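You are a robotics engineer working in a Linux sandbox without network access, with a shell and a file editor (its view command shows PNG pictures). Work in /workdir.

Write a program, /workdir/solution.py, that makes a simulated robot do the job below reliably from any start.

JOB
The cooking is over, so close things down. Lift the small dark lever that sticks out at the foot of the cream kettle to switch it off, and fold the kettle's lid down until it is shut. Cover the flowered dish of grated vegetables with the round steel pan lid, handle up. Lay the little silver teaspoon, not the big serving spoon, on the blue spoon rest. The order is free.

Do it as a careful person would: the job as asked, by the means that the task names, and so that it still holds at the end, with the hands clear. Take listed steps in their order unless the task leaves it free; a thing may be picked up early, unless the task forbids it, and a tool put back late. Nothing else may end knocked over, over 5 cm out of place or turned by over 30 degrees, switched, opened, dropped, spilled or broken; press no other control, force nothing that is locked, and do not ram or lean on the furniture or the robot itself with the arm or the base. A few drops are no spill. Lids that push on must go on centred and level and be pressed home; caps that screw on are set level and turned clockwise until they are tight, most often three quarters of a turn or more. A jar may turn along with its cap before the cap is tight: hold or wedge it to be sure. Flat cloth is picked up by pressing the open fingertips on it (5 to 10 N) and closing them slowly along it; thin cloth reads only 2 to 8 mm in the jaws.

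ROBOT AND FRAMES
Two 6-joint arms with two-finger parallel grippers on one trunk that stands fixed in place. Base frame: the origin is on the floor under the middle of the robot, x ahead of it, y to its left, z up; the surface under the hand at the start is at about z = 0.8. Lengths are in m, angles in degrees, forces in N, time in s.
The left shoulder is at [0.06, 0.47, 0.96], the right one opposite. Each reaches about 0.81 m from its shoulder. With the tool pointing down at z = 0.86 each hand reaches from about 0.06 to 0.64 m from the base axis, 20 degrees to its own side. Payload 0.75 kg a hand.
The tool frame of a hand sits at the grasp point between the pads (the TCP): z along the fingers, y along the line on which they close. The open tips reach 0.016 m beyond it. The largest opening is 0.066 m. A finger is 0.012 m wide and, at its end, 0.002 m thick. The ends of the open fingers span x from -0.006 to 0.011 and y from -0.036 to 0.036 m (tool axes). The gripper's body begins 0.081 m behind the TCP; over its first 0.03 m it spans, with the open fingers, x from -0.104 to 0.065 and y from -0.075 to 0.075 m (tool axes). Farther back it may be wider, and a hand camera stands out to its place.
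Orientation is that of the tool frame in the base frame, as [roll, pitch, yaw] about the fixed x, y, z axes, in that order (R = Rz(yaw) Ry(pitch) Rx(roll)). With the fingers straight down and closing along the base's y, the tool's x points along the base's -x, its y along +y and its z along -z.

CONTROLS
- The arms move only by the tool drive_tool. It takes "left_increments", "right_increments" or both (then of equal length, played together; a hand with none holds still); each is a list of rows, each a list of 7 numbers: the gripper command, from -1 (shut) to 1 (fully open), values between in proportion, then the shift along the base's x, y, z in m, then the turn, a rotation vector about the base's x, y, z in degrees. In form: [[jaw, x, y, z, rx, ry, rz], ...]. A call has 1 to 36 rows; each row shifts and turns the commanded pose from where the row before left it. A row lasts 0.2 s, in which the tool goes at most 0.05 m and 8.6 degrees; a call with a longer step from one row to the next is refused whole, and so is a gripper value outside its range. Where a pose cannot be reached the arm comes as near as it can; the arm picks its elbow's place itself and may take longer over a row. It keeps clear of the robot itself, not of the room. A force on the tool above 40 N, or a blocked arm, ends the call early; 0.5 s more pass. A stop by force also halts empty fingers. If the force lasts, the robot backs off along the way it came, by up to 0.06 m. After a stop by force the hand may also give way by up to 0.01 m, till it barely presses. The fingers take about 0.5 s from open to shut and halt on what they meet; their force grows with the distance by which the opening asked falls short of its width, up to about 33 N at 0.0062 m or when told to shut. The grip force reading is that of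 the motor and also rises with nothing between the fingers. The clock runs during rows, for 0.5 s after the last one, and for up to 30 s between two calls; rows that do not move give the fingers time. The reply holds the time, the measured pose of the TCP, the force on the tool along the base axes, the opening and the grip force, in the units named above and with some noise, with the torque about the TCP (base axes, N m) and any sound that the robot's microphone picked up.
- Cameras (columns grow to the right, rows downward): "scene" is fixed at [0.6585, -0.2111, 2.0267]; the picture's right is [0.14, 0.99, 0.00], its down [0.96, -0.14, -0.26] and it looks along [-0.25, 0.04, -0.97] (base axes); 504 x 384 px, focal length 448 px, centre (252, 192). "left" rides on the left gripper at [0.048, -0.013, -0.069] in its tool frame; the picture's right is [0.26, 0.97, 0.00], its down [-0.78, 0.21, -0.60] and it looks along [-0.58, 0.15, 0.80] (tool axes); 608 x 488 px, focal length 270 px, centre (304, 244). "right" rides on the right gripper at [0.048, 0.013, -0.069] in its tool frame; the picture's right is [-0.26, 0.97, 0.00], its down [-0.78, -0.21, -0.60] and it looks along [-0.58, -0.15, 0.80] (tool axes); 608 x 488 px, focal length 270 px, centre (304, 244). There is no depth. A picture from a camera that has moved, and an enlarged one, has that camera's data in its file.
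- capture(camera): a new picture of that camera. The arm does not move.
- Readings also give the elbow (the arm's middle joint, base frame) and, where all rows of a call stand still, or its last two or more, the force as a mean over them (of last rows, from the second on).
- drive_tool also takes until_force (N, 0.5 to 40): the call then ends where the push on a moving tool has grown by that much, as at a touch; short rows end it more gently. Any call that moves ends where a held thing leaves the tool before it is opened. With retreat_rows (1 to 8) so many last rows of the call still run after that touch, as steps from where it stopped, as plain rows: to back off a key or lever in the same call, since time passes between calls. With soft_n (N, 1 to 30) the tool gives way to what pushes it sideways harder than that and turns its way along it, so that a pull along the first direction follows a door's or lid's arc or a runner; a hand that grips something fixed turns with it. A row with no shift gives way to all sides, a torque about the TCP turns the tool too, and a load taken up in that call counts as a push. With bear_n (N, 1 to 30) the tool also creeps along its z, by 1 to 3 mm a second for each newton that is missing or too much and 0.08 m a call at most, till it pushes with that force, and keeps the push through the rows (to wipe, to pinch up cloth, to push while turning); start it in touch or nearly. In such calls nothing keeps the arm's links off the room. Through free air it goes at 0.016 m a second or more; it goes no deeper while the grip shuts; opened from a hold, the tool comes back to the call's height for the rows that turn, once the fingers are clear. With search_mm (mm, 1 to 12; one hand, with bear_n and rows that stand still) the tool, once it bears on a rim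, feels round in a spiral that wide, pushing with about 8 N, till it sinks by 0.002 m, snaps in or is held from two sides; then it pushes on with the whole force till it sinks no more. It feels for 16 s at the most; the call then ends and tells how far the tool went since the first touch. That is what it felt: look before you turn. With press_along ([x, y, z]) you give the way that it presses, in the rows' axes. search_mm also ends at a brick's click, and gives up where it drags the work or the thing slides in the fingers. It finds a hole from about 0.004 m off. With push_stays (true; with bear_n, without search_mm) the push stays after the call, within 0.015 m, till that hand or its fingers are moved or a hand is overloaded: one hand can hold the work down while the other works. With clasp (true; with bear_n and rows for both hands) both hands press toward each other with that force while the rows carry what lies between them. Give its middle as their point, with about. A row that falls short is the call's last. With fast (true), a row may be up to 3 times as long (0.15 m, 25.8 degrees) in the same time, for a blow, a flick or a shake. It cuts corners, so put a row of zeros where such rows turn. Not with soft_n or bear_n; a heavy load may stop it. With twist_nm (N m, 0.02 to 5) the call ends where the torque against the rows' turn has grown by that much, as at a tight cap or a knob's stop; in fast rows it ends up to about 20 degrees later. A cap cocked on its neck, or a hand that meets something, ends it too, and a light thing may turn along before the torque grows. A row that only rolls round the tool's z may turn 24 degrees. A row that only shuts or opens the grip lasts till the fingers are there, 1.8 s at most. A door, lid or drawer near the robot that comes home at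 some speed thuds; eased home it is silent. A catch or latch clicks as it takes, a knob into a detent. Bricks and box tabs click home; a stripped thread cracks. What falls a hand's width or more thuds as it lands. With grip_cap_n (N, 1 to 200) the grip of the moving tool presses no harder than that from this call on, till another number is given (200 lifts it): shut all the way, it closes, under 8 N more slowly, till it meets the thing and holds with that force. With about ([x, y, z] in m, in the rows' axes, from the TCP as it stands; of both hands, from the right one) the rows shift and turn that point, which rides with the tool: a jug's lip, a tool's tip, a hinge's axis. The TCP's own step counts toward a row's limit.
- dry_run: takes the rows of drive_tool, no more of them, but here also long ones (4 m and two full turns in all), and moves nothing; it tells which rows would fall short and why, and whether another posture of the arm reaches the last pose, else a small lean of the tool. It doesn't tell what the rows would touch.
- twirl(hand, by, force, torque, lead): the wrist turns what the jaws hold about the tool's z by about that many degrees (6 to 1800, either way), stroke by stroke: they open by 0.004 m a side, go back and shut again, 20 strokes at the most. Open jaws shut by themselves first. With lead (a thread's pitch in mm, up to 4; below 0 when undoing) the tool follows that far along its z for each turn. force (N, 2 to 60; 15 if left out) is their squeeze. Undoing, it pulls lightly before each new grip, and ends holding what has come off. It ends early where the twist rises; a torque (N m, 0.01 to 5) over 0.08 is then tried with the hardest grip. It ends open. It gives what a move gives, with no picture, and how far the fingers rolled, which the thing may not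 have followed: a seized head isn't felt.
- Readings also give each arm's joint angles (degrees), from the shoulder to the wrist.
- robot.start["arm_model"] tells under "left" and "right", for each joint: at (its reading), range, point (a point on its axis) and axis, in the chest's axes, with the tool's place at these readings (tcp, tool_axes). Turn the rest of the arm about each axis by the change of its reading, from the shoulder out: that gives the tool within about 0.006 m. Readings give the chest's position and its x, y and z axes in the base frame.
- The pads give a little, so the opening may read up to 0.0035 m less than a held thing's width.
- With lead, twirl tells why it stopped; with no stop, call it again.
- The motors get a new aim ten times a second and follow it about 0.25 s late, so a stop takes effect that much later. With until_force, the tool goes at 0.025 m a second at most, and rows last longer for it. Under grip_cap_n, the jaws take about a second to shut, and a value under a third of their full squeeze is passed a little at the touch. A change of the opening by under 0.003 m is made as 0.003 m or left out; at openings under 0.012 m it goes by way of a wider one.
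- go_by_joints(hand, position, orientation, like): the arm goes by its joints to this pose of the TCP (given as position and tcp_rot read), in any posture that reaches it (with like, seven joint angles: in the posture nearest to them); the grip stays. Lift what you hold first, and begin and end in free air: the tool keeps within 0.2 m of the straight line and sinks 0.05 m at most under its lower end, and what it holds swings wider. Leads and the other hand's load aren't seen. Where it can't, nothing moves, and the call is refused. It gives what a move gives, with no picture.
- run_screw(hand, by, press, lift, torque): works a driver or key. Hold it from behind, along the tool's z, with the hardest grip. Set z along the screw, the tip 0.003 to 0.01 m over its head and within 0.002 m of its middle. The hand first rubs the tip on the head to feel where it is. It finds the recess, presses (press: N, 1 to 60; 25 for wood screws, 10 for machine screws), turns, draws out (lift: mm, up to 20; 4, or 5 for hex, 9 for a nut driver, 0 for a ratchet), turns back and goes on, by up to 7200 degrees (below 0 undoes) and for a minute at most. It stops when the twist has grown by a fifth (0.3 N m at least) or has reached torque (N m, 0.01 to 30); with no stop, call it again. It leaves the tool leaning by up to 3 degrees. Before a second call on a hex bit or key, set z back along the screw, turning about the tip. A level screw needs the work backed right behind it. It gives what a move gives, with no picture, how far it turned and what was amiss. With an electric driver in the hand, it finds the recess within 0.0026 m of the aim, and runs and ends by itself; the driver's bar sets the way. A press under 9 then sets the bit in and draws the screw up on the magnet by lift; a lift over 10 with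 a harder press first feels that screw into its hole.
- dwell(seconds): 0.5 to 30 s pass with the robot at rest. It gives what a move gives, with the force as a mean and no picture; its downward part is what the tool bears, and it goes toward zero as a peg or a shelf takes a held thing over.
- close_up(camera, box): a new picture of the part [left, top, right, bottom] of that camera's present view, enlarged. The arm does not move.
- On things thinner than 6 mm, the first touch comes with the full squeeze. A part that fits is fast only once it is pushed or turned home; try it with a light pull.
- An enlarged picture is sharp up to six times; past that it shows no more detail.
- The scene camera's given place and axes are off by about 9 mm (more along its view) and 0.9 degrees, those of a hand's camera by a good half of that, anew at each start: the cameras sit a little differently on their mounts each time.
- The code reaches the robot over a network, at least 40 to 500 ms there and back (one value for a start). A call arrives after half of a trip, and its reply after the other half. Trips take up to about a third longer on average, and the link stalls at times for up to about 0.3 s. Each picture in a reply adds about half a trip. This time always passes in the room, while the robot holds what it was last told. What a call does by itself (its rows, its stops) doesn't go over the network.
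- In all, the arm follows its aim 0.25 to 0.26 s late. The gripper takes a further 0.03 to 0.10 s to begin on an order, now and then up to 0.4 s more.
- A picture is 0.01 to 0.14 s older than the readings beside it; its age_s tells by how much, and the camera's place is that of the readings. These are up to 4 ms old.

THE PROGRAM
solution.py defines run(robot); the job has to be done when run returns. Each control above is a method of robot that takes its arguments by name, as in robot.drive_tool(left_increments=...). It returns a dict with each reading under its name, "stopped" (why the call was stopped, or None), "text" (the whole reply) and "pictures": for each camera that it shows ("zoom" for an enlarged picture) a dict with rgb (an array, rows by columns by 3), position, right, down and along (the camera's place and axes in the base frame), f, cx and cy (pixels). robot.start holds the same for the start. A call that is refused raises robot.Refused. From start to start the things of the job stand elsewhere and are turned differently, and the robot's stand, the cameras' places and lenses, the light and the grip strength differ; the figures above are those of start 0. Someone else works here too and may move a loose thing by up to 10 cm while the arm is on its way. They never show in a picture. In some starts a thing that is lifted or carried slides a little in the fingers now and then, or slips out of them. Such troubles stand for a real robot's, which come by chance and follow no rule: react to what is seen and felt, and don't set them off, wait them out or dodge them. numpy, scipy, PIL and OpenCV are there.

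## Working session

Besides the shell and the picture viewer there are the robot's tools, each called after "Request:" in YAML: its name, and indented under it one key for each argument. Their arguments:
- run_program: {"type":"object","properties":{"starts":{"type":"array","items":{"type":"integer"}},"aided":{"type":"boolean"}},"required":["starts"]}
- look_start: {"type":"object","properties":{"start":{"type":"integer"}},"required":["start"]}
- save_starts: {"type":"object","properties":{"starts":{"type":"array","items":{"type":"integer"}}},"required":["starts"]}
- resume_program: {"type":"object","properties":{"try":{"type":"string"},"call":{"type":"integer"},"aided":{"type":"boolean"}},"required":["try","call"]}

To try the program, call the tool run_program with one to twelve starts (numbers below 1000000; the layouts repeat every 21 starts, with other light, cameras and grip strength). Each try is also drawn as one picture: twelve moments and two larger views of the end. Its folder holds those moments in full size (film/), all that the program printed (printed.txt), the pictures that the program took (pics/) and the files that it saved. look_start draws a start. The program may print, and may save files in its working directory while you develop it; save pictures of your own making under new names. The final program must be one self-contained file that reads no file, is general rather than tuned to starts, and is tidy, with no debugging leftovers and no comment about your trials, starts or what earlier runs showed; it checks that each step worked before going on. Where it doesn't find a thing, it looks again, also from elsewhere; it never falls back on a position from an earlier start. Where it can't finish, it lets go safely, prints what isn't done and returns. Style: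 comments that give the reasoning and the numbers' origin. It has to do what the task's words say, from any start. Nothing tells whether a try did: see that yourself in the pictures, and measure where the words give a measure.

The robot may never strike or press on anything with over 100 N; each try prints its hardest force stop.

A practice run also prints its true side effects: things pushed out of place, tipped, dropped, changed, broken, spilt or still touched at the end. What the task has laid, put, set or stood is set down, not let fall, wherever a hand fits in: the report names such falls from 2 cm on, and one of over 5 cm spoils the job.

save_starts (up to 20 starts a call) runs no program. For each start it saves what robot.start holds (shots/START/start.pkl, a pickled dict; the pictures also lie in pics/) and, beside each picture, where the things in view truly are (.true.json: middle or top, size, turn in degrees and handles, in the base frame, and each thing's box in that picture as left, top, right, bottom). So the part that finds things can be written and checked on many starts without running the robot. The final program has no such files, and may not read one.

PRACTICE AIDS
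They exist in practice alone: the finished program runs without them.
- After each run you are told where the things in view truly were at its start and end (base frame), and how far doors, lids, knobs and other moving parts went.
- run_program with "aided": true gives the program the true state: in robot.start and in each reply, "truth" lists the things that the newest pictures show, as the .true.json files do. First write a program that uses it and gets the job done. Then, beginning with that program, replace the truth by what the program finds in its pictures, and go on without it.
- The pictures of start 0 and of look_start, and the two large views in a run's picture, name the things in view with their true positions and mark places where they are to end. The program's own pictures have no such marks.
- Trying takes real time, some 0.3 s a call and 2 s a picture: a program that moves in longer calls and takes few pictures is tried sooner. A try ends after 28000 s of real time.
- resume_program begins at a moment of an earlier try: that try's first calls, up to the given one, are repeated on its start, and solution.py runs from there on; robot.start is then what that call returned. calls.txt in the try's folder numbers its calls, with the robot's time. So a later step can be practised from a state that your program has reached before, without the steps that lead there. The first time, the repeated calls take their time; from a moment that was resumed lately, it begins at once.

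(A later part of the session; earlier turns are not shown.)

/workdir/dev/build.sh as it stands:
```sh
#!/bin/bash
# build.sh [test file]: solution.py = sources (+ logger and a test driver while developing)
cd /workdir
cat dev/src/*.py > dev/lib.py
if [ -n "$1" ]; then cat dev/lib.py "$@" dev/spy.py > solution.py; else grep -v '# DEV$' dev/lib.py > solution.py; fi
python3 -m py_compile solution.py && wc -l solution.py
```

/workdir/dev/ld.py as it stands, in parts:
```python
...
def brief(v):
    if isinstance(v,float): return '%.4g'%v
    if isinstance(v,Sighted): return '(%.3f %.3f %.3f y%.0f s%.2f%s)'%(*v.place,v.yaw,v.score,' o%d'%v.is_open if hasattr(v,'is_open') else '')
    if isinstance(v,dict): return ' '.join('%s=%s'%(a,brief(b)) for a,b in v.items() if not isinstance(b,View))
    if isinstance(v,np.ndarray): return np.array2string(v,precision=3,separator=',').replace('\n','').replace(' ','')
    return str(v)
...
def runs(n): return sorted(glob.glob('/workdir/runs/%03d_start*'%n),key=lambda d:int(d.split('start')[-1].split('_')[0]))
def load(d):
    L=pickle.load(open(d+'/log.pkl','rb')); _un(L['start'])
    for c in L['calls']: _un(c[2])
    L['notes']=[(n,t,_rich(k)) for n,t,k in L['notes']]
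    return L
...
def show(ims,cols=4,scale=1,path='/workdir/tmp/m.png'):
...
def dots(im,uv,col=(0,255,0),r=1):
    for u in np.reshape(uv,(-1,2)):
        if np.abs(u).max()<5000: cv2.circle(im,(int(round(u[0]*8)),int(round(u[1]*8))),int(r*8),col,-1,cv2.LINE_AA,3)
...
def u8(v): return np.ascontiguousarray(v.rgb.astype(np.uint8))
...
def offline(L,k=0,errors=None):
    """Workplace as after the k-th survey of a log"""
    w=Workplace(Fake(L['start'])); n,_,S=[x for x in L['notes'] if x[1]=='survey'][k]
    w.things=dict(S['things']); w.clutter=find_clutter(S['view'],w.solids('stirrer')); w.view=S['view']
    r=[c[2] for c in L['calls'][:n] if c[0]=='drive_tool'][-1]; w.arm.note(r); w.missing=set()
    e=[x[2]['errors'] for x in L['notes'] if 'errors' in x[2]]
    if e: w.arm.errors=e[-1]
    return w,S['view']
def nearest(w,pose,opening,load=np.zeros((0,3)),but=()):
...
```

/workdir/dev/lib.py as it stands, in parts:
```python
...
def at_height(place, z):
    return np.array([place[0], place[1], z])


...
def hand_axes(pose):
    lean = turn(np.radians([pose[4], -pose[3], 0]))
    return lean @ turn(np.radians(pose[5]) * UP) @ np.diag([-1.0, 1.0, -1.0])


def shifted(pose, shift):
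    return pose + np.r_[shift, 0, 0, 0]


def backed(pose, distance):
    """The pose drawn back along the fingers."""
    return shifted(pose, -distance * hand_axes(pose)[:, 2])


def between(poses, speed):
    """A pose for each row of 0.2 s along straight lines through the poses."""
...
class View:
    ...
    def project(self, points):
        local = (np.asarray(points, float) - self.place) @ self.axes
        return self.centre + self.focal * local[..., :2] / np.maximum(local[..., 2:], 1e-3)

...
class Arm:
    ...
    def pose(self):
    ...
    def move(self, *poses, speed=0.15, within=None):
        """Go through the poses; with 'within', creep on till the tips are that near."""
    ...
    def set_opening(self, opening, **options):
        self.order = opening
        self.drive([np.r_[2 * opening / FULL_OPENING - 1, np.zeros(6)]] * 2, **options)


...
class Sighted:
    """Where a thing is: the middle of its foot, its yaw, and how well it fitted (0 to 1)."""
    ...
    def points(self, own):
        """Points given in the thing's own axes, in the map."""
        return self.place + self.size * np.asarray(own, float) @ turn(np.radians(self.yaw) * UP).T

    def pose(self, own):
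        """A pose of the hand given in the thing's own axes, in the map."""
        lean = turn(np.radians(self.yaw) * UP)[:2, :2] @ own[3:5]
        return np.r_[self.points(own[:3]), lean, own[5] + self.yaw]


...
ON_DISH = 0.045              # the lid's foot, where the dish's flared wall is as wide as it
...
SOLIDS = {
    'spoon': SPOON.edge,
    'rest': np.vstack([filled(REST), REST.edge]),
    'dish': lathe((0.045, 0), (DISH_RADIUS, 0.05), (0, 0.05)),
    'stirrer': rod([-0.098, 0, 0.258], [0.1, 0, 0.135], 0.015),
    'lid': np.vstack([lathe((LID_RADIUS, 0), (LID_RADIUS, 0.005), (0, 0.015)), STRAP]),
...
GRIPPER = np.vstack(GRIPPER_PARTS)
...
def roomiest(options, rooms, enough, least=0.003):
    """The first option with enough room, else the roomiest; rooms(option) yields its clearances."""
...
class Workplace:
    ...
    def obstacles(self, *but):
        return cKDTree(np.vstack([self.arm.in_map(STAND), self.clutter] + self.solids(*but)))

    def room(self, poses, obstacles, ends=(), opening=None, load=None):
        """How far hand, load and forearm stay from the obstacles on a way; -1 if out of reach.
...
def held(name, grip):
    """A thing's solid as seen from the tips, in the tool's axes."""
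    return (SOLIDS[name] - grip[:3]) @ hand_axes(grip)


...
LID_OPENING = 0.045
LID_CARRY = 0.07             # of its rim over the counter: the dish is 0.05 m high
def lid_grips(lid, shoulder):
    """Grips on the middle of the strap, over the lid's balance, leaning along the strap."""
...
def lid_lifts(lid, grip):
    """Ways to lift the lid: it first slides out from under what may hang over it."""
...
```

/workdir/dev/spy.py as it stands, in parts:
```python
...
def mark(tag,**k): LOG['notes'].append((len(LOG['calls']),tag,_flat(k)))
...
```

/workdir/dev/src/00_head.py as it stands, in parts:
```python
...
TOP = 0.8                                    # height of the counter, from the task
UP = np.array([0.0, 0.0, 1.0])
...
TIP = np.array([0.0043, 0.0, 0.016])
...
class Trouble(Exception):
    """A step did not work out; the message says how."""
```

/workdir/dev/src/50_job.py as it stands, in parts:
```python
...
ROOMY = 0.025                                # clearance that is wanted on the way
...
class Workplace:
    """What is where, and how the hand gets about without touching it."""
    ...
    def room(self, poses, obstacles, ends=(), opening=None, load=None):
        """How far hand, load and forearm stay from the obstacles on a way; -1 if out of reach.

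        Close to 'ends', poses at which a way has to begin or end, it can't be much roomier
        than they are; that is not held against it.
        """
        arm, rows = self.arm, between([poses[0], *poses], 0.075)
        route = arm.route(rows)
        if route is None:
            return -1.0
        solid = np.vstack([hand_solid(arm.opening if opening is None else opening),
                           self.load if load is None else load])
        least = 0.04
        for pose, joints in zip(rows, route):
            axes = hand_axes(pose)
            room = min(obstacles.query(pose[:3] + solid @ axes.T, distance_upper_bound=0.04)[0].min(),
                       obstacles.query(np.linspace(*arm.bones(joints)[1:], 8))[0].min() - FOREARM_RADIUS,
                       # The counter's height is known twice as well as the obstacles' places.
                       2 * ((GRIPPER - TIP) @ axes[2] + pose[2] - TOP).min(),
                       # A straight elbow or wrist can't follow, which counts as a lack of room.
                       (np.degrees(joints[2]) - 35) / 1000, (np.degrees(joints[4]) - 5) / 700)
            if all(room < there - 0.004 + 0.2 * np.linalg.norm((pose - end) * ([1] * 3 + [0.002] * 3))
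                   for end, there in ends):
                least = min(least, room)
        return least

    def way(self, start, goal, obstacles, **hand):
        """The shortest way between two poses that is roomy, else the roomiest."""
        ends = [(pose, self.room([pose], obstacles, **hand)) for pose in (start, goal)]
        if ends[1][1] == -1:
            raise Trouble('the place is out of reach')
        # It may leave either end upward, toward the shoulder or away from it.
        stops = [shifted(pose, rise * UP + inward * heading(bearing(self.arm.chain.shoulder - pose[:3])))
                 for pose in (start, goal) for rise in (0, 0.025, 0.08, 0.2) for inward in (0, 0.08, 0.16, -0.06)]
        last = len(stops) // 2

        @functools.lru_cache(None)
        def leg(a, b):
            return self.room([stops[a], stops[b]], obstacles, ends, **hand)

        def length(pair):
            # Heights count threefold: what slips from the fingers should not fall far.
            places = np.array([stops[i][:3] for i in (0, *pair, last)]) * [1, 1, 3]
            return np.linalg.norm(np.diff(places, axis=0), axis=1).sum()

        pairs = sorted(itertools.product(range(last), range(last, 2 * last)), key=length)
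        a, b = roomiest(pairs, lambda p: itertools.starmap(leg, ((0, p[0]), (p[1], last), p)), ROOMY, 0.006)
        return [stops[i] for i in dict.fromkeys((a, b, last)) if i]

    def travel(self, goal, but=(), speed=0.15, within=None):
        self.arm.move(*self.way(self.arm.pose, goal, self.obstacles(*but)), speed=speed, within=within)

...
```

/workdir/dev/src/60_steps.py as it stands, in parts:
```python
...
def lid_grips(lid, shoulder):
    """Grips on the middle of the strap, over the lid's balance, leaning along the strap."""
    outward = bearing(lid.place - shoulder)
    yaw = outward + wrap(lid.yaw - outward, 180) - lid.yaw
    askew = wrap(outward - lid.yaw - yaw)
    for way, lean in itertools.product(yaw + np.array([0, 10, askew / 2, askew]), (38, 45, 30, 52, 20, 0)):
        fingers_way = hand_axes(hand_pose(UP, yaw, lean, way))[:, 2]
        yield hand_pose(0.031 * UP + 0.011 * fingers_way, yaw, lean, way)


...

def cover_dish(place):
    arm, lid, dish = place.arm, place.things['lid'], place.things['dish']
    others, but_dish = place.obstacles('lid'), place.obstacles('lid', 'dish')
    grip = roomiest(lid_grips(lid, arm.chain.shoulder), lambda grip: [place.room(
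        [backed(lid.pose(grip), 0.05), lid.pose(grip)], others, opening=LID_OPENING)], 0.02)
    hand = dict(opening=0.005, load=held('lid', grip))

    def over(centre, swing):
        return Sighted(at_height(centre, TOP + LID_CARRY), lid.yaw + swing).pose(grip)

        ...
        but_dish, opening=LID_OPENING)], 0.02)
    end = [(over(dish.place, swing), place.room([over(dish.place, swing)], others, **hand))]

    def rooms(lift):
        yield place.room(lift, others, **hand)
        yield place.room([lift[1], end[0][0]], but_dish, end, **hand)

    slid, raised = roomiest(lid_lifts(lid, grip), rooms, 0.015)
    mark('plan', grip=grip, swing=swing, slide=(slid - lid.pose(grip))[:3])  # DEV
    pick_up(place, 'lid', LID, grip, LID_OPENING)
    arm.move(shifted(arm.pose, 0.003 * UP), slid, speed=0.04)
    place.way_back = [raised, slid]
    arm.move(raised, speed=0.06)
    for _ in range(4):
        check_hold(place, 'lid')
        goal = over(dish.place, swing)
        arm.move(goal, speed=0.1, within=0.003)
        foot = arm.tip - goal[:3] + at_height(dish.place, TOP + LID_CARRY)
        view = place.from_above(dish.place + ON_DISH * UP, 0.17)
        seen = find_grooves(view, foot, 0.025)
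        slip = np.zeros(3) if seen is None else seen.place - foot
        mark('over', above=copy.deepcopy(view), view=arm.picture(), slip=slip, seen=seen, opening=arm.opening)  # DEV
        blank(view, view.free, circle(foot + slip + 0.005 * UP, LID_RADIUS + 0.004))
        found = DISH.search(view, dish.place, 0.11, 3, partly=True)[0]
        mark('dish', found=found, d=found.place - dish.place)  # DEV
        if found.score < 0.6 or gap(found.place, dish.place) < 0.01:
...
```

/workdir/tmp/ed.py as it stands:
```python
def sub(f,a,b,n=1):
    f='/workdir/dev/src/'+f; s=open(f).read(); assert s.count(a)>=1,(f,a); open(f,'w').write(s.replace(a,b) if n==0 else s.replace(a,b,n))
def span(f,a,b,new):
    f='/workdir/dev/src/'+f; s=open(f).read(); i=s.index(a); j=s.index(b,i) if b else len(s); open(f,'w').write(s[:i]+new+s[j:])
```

```bash
cd /workdir; cat > tmp/f2.py <<'E'
import sys; sys.path.insert(0,'dev')
from ld import *
R=pickle.load(open('tmp/feas_lid.pkl','rb')); ims=[]
for d,s,r,rooms,plan,t in [r for r in R if r[2]!='ok'][:12]:
    L=load(d); w,view=offline(L,0); w.things['lid']=lid=s; dish=w.things['dish']
    others,but=w.obstacles('lid'),w.obstacles('lid','dish')
    im=u8(view); dots(im,view.project(w.clutter[::9]),(255,0,0),.7); dots(im,view.project(s.points(SOLIDS['lid'][::4])),(0,255,0),.7); dots(im,view.project(w.things['stirrer'].points(SOLIDS['stirrer'][::9])),(0,255,255),.7)
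    c=view.project(s.place).astype(int); ims.append(im[max(c[1]-280,0):c[1]+150,c[0]-220:c[0]+220])
    if not rooms: print(d[-8:],'grip'); continue
    grip=roomiest(lid_grips(lid,w.arm.chain.shoulder),lambda g:[w.room([backed(lid.pose(g),0.05),lid.pose(g)],others,opening=LID_OPENING)],0.02)
    hand=dict(opening=0.005,load=held('lid',grip)); goal=Sighted(at_height(dish.place,TOP+LID_CARRY),lid.yaw).pose(grip)
    o=[(round(w.room(l,others,**hand),3),round(w.room([l[1],goal],but,**hand),3),(l[0]-lid.pose(grip))[:2].round(3)) for l in lid_lifts(lid,grip)]
    print(d[-8:],grip.round(3),nearest(w,lid.pose(grip),0.005,hand['load'],('lid',))); print('    best lift',sorted(o,key=lambda x:-x[0])[:2],'best carry',sorted(o,key=lambda x:-x[1])[:1])
show(ims,4,1)
E
python3 tmp/f2.py | sed 's/np.float64//g; s/array//g'
```

```text
3_start0 [  0.008  -0.002   0.024  49.942 -14.486  -0.   ] ({'clutter': (8, ((0.715), (-0.12), (0.805))), 'dish': (38, ((0.544), (-0.22), (0.851)))}, ([ 16,  54,  61,  50,  23, -76]))
    best lift [((0.027), (0.006), ([-0.006, -0.034])), ((0.026), (0.002), ([-0.003, -0.02 ]))] best carry [((0.022), (0.006), ([-0.027, -0.022]))]
3_start2 [ 0.009  0.002  0.024 51.21   9.03   0.   ] ({'clutter': (9, ((0.695), (-0.035), (0.805)))}, ([ 24,  60,  49,  39,  26, -40]))
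    best lift [((0.025), (-0.002), ([-0.018, -0.03 ])), ((0.024), (-0.002), ([-0.009, -0.049]))] best carry [((0.021), (-0.002), ([-0.01 , -0.017]))]
3_start3 grip
3_start5 [ 0.009  0.     0.024 52.     0.     0.   ] ({'clutter': (17, ((0.69), (-0.075), (0.805)))}, ([ 19,  59,  51,  42,  26, -50]))
    best lift [((0.026), (0.001), ([-0.018, -0.03 ])), ((0.025), (0.001), ([-0.027, -0.022]))] best carry [((0.013), (0.001), ([0., 0.]))]
3_start6 [ 0.009  0.     0.024 52.     0.     0.   ] ({'clutter': (10, ((0.72), (-0.09), (0.805))), 'dish': (38, ((0.562), (-0.181), (0.85)))}, ([ 21,  55,  59,  43,  21, -52]))
    best lift [((0.024), -1.0, ([ 0.006, -0.034])), ((0.024), -1.0, ([ 0.009, -0.049]))] best carry [((0.01), -1.0, ([0., 0.]))]
_start10 [  0.008  -0.002   0.024  49.814 -14.919   0.   ] ({'clutter': (9, ((0.725), (-0.14), (0.805)))}, ([ 13,  55,  59,  55,  24, -79]))
    best lift [((0.028), (0.004), ([-0.006, -0.034])), ((0.026), (0.004), ([-0.01 , -0.017]))] best carry [((0.016), (0.004), ([-0.019, -0.007]))]
_start13 [  0.008  -0.002   0.024  50.915 -10.567  -0.   ] ({'clutter': (22, ((0.725), (-0.105), (0.805)))}, ([ 20,  60,  48,  29,  20, -44]))
    best lift [((0.019), -1.0, ([-0.006, -0.034])), ((0.019), -1.0, ([-0.009, -0.049]))] best carry [((0.001), (-0.006), ([-0.045,  0.078]))]
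_start13 [  0.008  -0.002   0.024  50.624 -11.882   0.   ] ({'clutter': (13, ((0.725), (-0.105), (0.805)))}, ([ 20,  62,  45,  30,  23, -47]))
    best lift [((0.021), -1.0, ([-0.009, -0.049])), ((0.019), -1.0, ([-0.019, -0.007]))] best carry [(-1.0, (-0.009), ([-0.012,  0.069]))]
_start18 [  0.008  -0.003   0.024  49.376 -16.311  -0.   ] ({'clutter': (33, ((0.58), (-0.355), (0.835)))}, ([ 12,  55,  60,  51,  26, -80]))
    best lift [((0.026), (0.004), ([-0.015,  0.013])), ((0.026), (0.004), ([-0.019,  0.007]))] best carry [((0.022), (0.004), ([0., 0.]))]
_start18 [ 0.009 -0.002  0.024 51.065 -9.817  0.   ] ({'clutter': (19, ((0.725), (-0.135), (0.805)))}, ([ 15,  60,  50,  32,  24, -48]))
    best lift [((0.023), -1.0, ([-0.009, -0.049])), ((0.022), -1.0, ([-0.015, -0.013]))] best carry [((-0.013), (-0.016), ([-0.016,  0.089]))]
_start19 [ 0.009  0.002  0.024 51.21   9.03   0.   ] ({'clutter': (27, ((0.715), (-0.07), (0.805)))}, ([ 19,  58,  53,  39,  23, -42]))
    best lift [((0.024), -1.0, ([-0.006, -0.034])), ((0.023), -1.0, ([-0.01 , -0.017]))] best carry [((0.016), -1.0, ([0., 0.]))]
_start19 [ 0.009  0.002  0.024 51.21   9.03   0.   ] ({'clutter': (9, ((0.71), (-0.07), (0.805)))}, ([ 21,  58,  52,  35,  22, -37]))
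    best lift [((0.023), -1.0, ([-0.006, -0.034])), ((0.023), -1.0, ([-0.009, -0.049]))] best carry [((0.009), -1.0, ([0., 0.]))]
```

View /workdir/tmp/m.png

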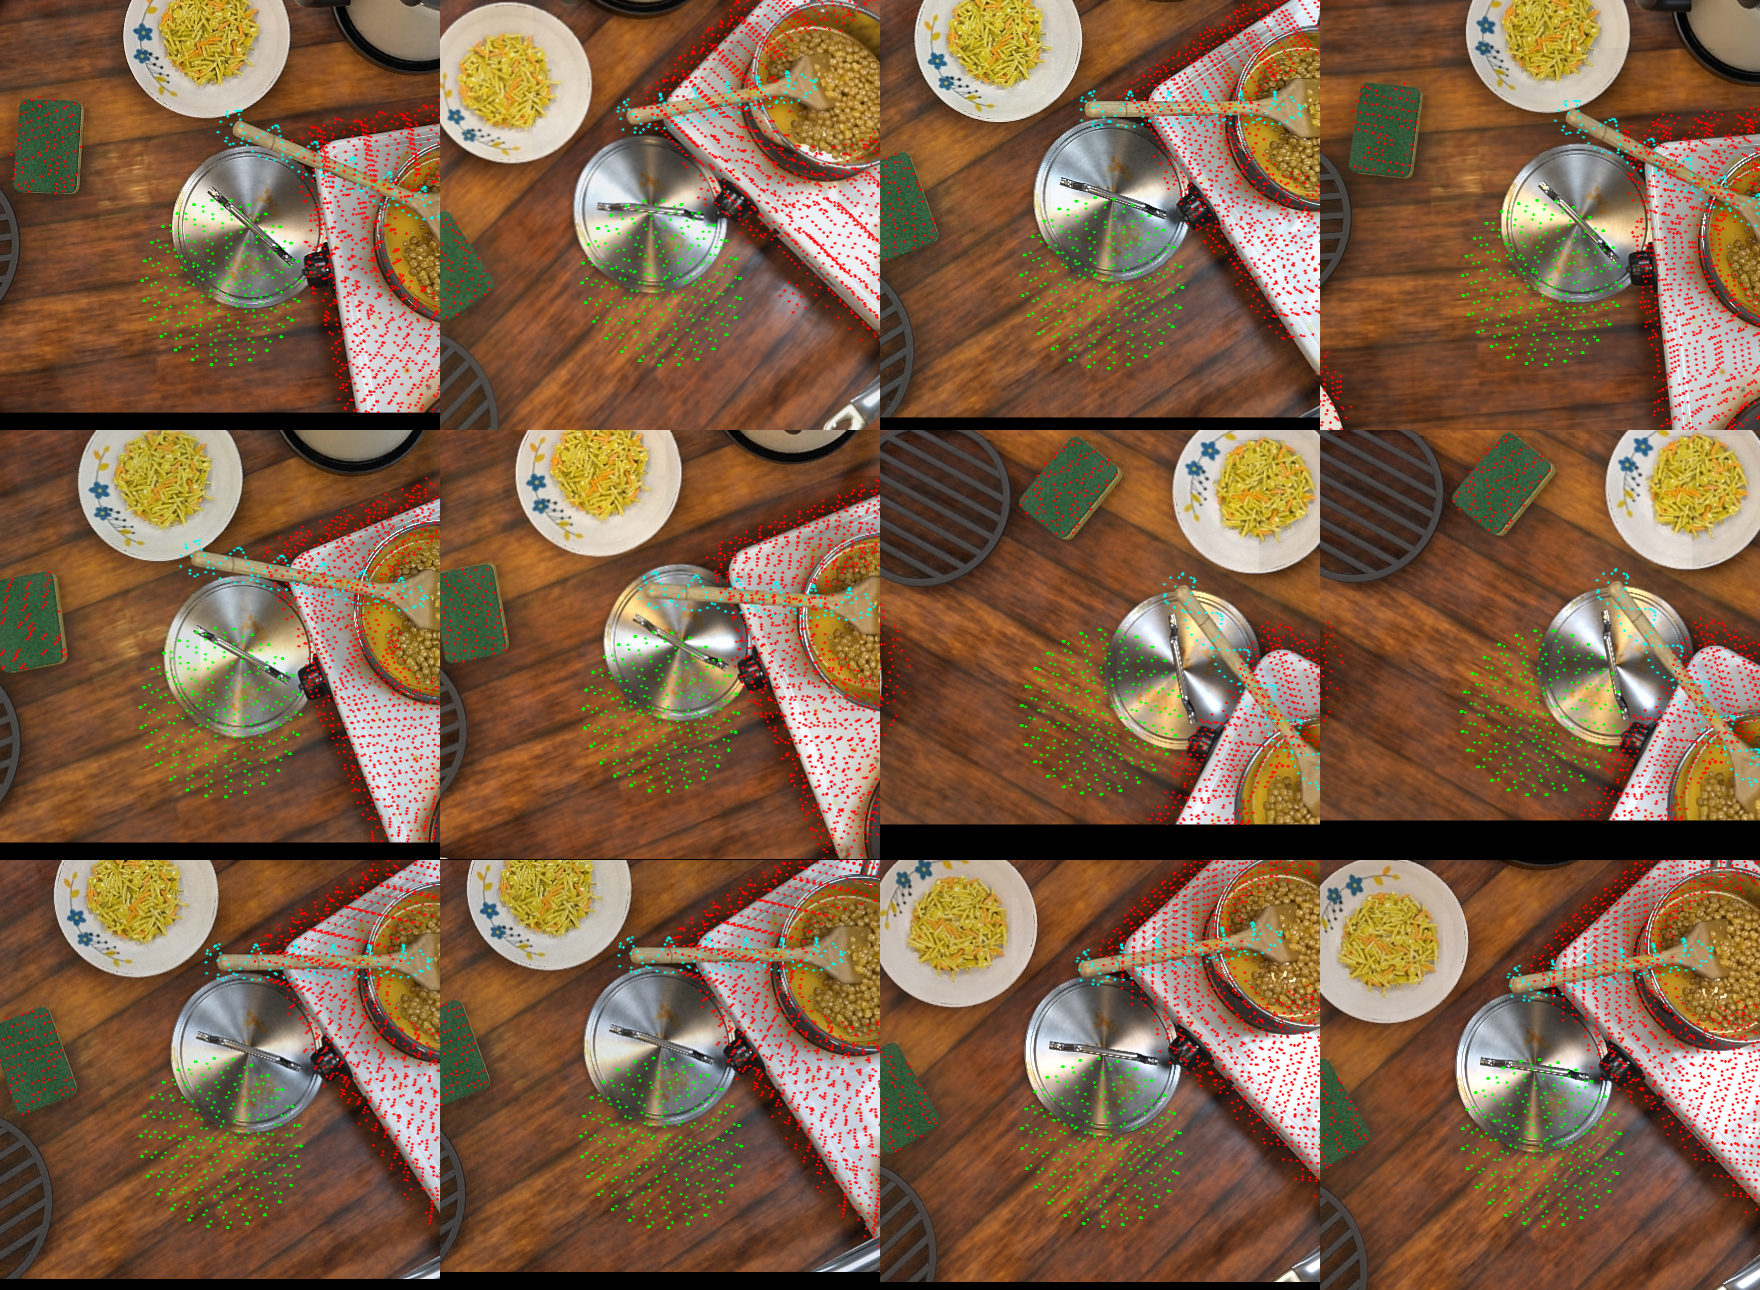

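```bash
cd /workdir; python3 - <<'E'
import sys; sys.path.insert(0,'tmp')
from ed import *
span('60_steps.py','def cover_dish',"    mark('plan', grip=grip, swing",'''def over(lid, grip, centre, swing=0):
    """The hand's pose that carries the lid over a place, turned by 'swing'."""
    return Sighted(at_height(centre, TOP + LID_CARRY), lid.yaw + swing).pose(grip)


def lid_plan(place):
    """(grip, swing on the way, pose after sliding, pose after lifting)."""
    lid, dish = place.things['lid'], place.things['dish']
    others, but_dish, nothing = place.obstacles('lid'), place.obstacles('lid', 'dish'), place.obstacles(*place.things)
    grips = list(lid_grips(lid, place.arm.chain.shoulder))

    @functools.lru_cache(None)
    def approach(which):
        pose = lid.pose(grips[which])
        return place.room([backed(pose, 0.05), pose], others, opening=LID_OPENING)

    def grip_rooms(option):
        which, swing = option
        goal = over(lid, grips[which], dish.place, swing)
        yield approach(which)
        yield place.room([goal, shifted(goal, (ON_DISH - LID_CARRY) * UP)], but_dish, opening=LID_OPENING)
        yield place.room([over(lid, grips[which], lid.place), goal], nothing, opening=0.005)

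    which, swing = roomiest(itertools.product(range(len(grips)), (0, -20, 20, -40, 40, -60, 60)), grip_rooms, 0.018)
    grip = grips[which]
    goal, hand = over(lid, grip, dish.place, swing), dict(opening=0.005, load=held('lid', grip))
    ends = [(goal, place.room([goal], others, **hand))]

    def lift_rooms(lift):
        yield place.room(lift, others, **hand)
        yield place.room([lift[1], goal], but_dish, ends, **hand)

    return grip, swing, *roomiest(lid_lifts(lid, grip), lift_rooms, 0.015)


def cover_dish(place):
    arm, lid, dish = place.arm, place.things['lid'], place.things['dish']
    grip, swing, slid, raised = lid_plan(place)
''')
sub('60_steps.py','goal = over(dish.place, swing)','goal = over(lid, grip, dish.place, swing)')
sub('60_steps.py','(38, 45, 30, 52, 20, 0)','(38, 45, 30, 52, 58, 20, 0)')
sub('50_job.py','(np.degrees(joints[2]) - 35) / 1000','(np.degrees(joints[2]) - 25) / 1600')
E
dev/build.sh dev/t_0.py; time python3 tmp/feas.py lid 10;  python3 - <<'E'
import sys; sys.path.insert(0,'dev')
from ld import *
for d in runs(13)[:12]:
    L=load(d); w,v=offline(L,0); t=time.time(); M=[]; lib.mark=lambda t,**k:M.append(round(k['room'],3))
    g,s,a,b=lid_plan(w); print(d[-8:],g.round(3),s,(a-w.things['lid'].pose(g))[:2].round(3),M,nearest(w,w.things['lid'].pose(g),0.045,but=('lid',)),'%.1f'%(time.time()-t))
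E
```

```text
1757 solution.py
160 bad 0 time max 8.65096378326416
3_start0 (0.644 -0.219 0.800 y33 s0.00) ok [0.018, 0.005, 0.025] grip=[0.005,0.001,0.021,29.544,5.209,-0.] swing=0 slide=[0.045,-0.078,0.003]
3_start2 (0.616 -0.153 0.800 y31 s0.00) ok [0.018, 0.004, 0.025] grip=[0.005,-0.,0.021,30.,-0.,-0.] swing=0 slide=[0.025,-0.043,0.003]
_start18 (0.635 -0.230 0.800 y27 s0.00) ok [0.018, 0.004, 0.025] grip=[0.005,-0.,0.021,30.,-0.,-0.] swing=0 slide=[0.012,-0.069,0.003]
3_start0 [ 0.007  0.     0.022 38.     0.     0.   ] 20 [-0.016 -0.089] [0.018, 0.008] ({'clutter': (26, (np.float64(0.615), np.float64(-0.115), np.float64(0.89))), 'dish': (22, (np.float64(0.547), np.float64(-0.211), np.float64(0.851))), 'stirrer': (34, (np.float64(0.621), np.float64(-0.13), np.float64(1.013)))}, array([ 22,  52,  59,  23,  36, -34])) 3.3
3_start1 [ 0.009  0.002  0.025 57.119 10.072 -0.   ] 20 [-0.025 -0.043] [0.018, 0.015] ({'clutter': (33, (np.float64(0.645), np.float64(-0.02), np.float64(0.835))), 'dish': (30, (np.float64(0.514), np.float64(-0.105), np.float64(0.85)))}, array([ 25,  56,  59,  73,  22, -66])) 2.0
3_start2 [ 0.008  0.001  0.023 44.316  7.814  0.   ] 20 [-0.012 -0.069] [0.016, 0.015] ({'clutter': (33, (np.float64(0.63), np.float64(-0.025), np.float64(0.835))), 'dish': (17, (np.float64(0.525), np.float64(-0.132), np.float64(0.851)))}, array([ 30,  55,  55,  29,  30, -31])) 2.4
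3_start3 [ 0.009  0.002  0.025 57.119 10.072  0.   ] 0 [-0.009 -0.049] [0.012, 0.012] ({'clutter': (32, (np.float64(0.7), np.float64(-0.115), np.float64(0.835))), 'dish': (12, (np.float64(0.602), np.float64(-0.187), np.float64(0.851)))}, array([ 15,  61,  51,  65,  34, -73])) 3.3
3_start5 [ 0.008  0.001  0.023 44.316  7.814  0.   ] 20 [-0.012 -0.069] [0.017, 0.015] ({'clutter': (30, (np.float64(0.615), np.float64(-0.075), np.float64(0.835))), 'dish': (20, (np.float64(0.514), np.float64(-0.178), np.float64(0.851)))}, array([ 23,  55,  55,  38,  35, -42])) 3.5
3_start6 [ 0.008  0.001  0.023 44.316  7.814  0.   ] 20 [ 0.016 -0.089] [0.017, 0.015] ({'clutter': (31, (np.float64(0.66), np.float64(-0.085), np.float64(0.835))), 'dish': (21, (np.float64(0.559), np.float64(-0.191), np.float64(0.85)))}, array([ 23,  54,  57,  38,  34, -44])) 3.8
3_start8 [ 0.009  0.002  0.024 51.21   9.03   0.   ] 0 [-0.012 -0.069] [0.018, 0.015] ({'clutter': (34, (np.float64(0.645), np.float64(-0.06), np.float64(0.835))), 'dish': (19, (np.float64(0.532), np.float64(-0.178), np.float64(0.851)))}, array([ 22,  56,  58,  55,  33, -60])) 2.7
3_start9 [ 0.009  0.002  0.024 51.21   9.03  -0.   ] 20 [-0.012 -0.069] [0.012, 0.015] ({'clutter': (33, (np.float64(0.645), np.float64(-0.02), np.float64(0.835))), 'dish': (12, (np.float64(0.541), np.float64(-0.135), np.float64(0.85)))}, array([ 28,  57,  55,  45,  24, -43])) 3.4
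_start10 [ 0.007 -0.     0.022 38.    -0.    -0.   ] 20 [-0.016 -0.089] [0.018, 0.014] ({'clutter': (26, (np.float64(0.625), np.float64(-0.125), np.float64(0.89))), 'dish': (18, (np.float64(0.554), np.float64(-0.219), np.float64(0.85))), 'stirrer': (36, (np.float64(0.629), np.float64(-0.138), np.float64(1.016)))}, array([ 20,  50,  61,  28,  34, -36])) 3.0
_start12 [ 0.008  0.001  0.023 44.316  7.814  0.   ] 20 [-0.012 -0.069] [0.018, 0.015] ({'clutter': (34, (np.float64(0.655), np.float64(-0.1), np.float64(0.835))), 'dish': (22, (np.float64(0.552), np.float64(-0.209), np.float64(0.851)))}, array([ 25,  54,  57,  36,  32, -44])) 2.6
_start13 [ 0.008  0.001  0.023 44.316  7.814  0.   ] 20 [-0.012 -0.069] [0.017, 0.015] ({'clutter': (29, (np.float64(0.63), np.float64(-0.1), np.float64(0.835))), 'dish': (17, (np.float64(0.534), np.float64(-0.201), np.float64(0.85)))}, array([ 24,  53,  59,  37,  29, -39])) 2.2
_start14 [ 0.008  0.001  0.023 44.316  7.814  0.   ] 20 [-0.016 -0.089] [0.015, 0.015] ({'clutter': (32, (np.float64(0.645), np.float64(-0.06), np.float64(0.835))), 'dish': (18, (np.float64(0.541), np.float64(-0.161), np.float64(0.85)))}, array([ 22,  56,  53,  38,  36, -36])) 3.0
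real	5m6.803s
user	9m52.235s
sys	0m1.782s
```

```bash
cd /workdir; python3 - <<'E'
import sys; sys.path.insert(0,'tmp')
from ed import *
span('60_steps.py',"    which, swing = roomiest(","    mark('plan', grip=grip, swing",'''    which, swing = roomiest(itertools.product(range(len(grips)), (0, -20, 20, -40, 40, -60, 60)), grip_rooms, 0.018)
    grip = grips[which]
    hand = dict(opening=0.005, load=held('lid', grip))
    slid, raised = roomiest(lid_lifts(lid, grip), lambda lift: [place.room(lift, others, **hand)], 0.02)
    return grip, swing, slid, raised


def cover_dish(place):
    arm, lid, dish = place.arm, place.things['lid'], place.things['dish']
    grip, swing, slid, raised = lid_plan(place)
''')
sub('60_steps.py','''        yield approach(which)
''','''        # The hand's camera must stay over the dish's rim, 0.005 m above the lid's foot.
        yield ((GRIPPER - TIP) @ hand_axes(goal)[2]).min() + grips[which][2] - 0.005
        yield approach(which)
''')
sub('60_steps.py',"        arm.move(goal, speed=0.1, within=0.003)\n","        place.travel(goal, but=['lid', 'dish'], speed=0.1, within=0.003)\n")
sub('50_job.py',"((0, p[0]), (p[1], last), p)), ROOMY, 0.006)","((0, p[0]), (p[1], last), p)),\n                        0.015 if len(hand.get('load', self.load)) else ROOMY, 0.005)")
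E
dev/build.sh dev/t_0.py; cat > tmp/f3.py <<'E'
import sys; sys.path.insert(0,'dev')
from ld import *
from multiprocessing import Pool
cv2.setNumThreads(1)
R=pickle.load(open('tmp/feas_lid.pkl','rb'))
def job(a):
    d,s=a
    L=load(d); w,v=offline(L,0); t=time.time(); M=[]; lib.mark=lambda t,**k:M.append(round(k['room'],3))
    if s: w.things['lid']=s
    try:
        g,sw,a,b=lid_plan(w); goal=over(w.things['lid'],g,w.things['dish'].place,sw)
        way=w.way(b,goal,w.obstacles('lid','dish'),opening=0.005,load=held('lid',g))
    except Trouble as e: return '%s %s FAIL %s'%(d[-8:],brief(s),M),-1
    return '%s %s lean %.0f sw %d slide %s %s via %s %.1f'%(d[-8:],brief(s) if s else '',np.hypot(*g[3:5]),sw,(a-w.things['lid'].pose(g))[:2].round(3),M,[(p-goal)[:3].round(2).tolist() for p in way[:-1]],time.time()-t), (min(M) if s else 0) if max(p[2]-goal[2] for p in way)<0.03 else 0
with Pool(2) as p:
    for o,m in p.map(job,[(d,None) for d in runs(13)+runs(12)[2:]]+[(r[0],r[1]) for r in R[::2]]):
        if m<0.009: print(o)
E
time python3 tmp/f3.py
```

```text
1755 solution.py
3_start0  lean 38 sw 20 slide [-0.009 -0.049] [0.018, 0.02, 0.015] via [[0.12, -0.06, 0.0]] 1.6
3_start1  lean 52 sw 20 slide [-0.009 -0.049] [0.016, 0.02, 0.015] via [] 2.5
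3_start2  lean 45 sw 20 slide [-0.009 -0.049] [0.016, 0.02, 0.015] via [[0.12, -0.07, -0.0]] 2.5
3_start3  lean 58 sw 0 slide [ 0.009 -0.049] [0.011, 0.017, 0.015] via [[0.13, -0.06, 0.0]] 3.5
3_start5  lean 45 sw 20 slide [-0.009 -0.049] [0.017, 0.02, 0.015] via [[0.12, -0.07, -0.0]] 3.0
3_start6  lean 45 sw 20 slide [-0.009 -0.049] [0.017, 0.02, 0.015] via [[0.12, -0.07, -0.0]] 2.7
3_start8  lean 52 sw 0 slide [-0.009 -0.049] [0.018, 0.02, 0.015] via [[0.12, -0.07, 0.0]] 2.2
3_start9  lean 52 sw 20 slide [-0.009 -0.049] [0.012, 0.02, 0.015] via [[0.12, -0.07, -0.0]] 2.6
_start10  lean 38 sw 20 slide [-0.009 -0.049] [0.018, 0.02, 0.015] via [[0.12, -0.07, -0.0]] 1.9
_start12  lean 45 sw 20 slide [-0.009 -0.049] [0.018, 0.02, 0.015] via [[0.12, -0.06, 0.0]] 2.7
_start13  lean 45 sw 20 slide [-0.009 -0.049] [0.017, 0.02, 0.015] via [[0.12, -0.07, -0.0]] 2.6
_start14  lean 45 sw 20 slide [-0.009 -0.049] [0.015, 0.02, 0.015] via [[0.12, -0.07, -0.0]] 2.9
2_start7  lean 45 sw 20 slide [-0.009 -0.049] [0.018, 0.02, 0.015] via [[0.12, -0.07, 0.0]] 2.5
_start11  lean 52 sw 0 slide [-0.009 -0.049] [0.013, 0.02, 0.015] via [[0.12, -0.06, 0.0]] 2.5
_start18  lean 45 sw 0 slide [-0.009 -0.049] [0.018, 0.02, 0.015] via [[0.12, -0.06, -0.0]] 2.4
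_start19  lean 45 sw 20 slide [-0.009 -0.049] [0.017, 0.02, 0.015] via [[0.13, -0.05, 0.0]] 2.6
3_start0 (0.722 -0.214 0.800 y54 s0.00) lean 45 sw -20 slide [-0.015 -0.013] [0.015, 0.02, 0.013] via [[0.17, -0.06, 0.08], [-0.07, -0.05, 0.08]] 5.4
3_start6 (0.721 -0.188 0.800 y54 s0.00) lean 45 sw -20 slide [-0.015 -0.013] [0.016, 0.02, 0.015] via [[0.08, -0.1, 0.2]] 6.1
3_start9 (0.722 -0.118 0.800 y26 s0.00) lean 58 sw 20 slide [ 0.016 -0.089] [0.008, 0.019, 0.015] via [] 2.5
3_start9 (0.732 -0.126 0.800 y44 s0.00) lean 58 sw 20 slide [ 0.016 -0.089] [0.007, 0.017, 0.015] via [] 2.5
_start19 (0.703 -0.196 0.800 y55 s0.00) lean 45 sw -20 slide [-0.015  0.013] [0.018, 0.02, 0.015] via [[0.16, -0.06, 0.08]] 2.3
real	1m54.545s
user	3m31.172s
sys	0m8.603s
```

```bash
cd /workdir; python3 - <<'E'
import sys; sys.path.insert(0,'tmp')
from ed import *
span('50_job.py',"        def length(pair):","        return [stops[i] for i in",'''        def rooms(pair):
            if loaded:
                # What slips from the fingers should not fall far, so height counts against a way.
                yield 0.0155 - 0.05 * (max(stops[i][2] for i in pair) - max(start[2], goal[2]))
            yield from (leg(0, pair[0]), leg(pair[1], last))
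            yield leg(*pair)

        def length(pair):
            places = np.array([stops[i][:3] for i in (0, *pair, last)]) * [1, 1, 3]
            return np.linalg.norm(np.diff(places, axis=0), axis=1).sum()

        pairs = sorted(itertools.product(range(last), range(last, 2 * last)), key=length)
        a, b = roomiest(pairs, rooms, 0.014 if loaded else ROOMY, 0.005)
''')
sub('50_job.py',"        last = len(stops) // 2\n","        last, loaded = len(stops) // 2, len(hand.get('load', self.load)) > 0\n")
E
cat > dev/t_drop.py <<'E'

STEPS = (STEPS[0], STEPS[3])
TRIES = 3
_travel = Workplace.travel
_dropped = set()
def _drop_travel(self, goal, but=(), **k):
    name = but[0] if but and len(self.load) else None
    if name and name not in _dropped:
        _dropped.add(name)
        rng = np.random.default_rng(int(1e4 * abs(self.things['lid'].place[0])) + len(name))
        rows = between([self.arm.pose] + self.way(self.arm.pose, goal, self.obstacles(*but)), 0.02)
        left = rng.uniform(0.02, 0.15) if name == 'lid' else rng.uniform(0.0, 0.09)
        j = int(np.argmin(np.abs(np.linalg.norm((rows - goal)[:, :2], axis=1) - left)))
        self.arm.move(*rows[:j + 1][::-1][::6][::-1], speed=0.1)
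        self.arm.set_opening(0.02); self.arm.set_opening(0.0)
        raise Trouble('dropped on purpose %.3f short' % left)
    _travel(self, goal, but, **k)
Workplace.travel = _drop_travel
E
dev/build.sh dev/t_drop.py
```

```text
1778 solution.py
```

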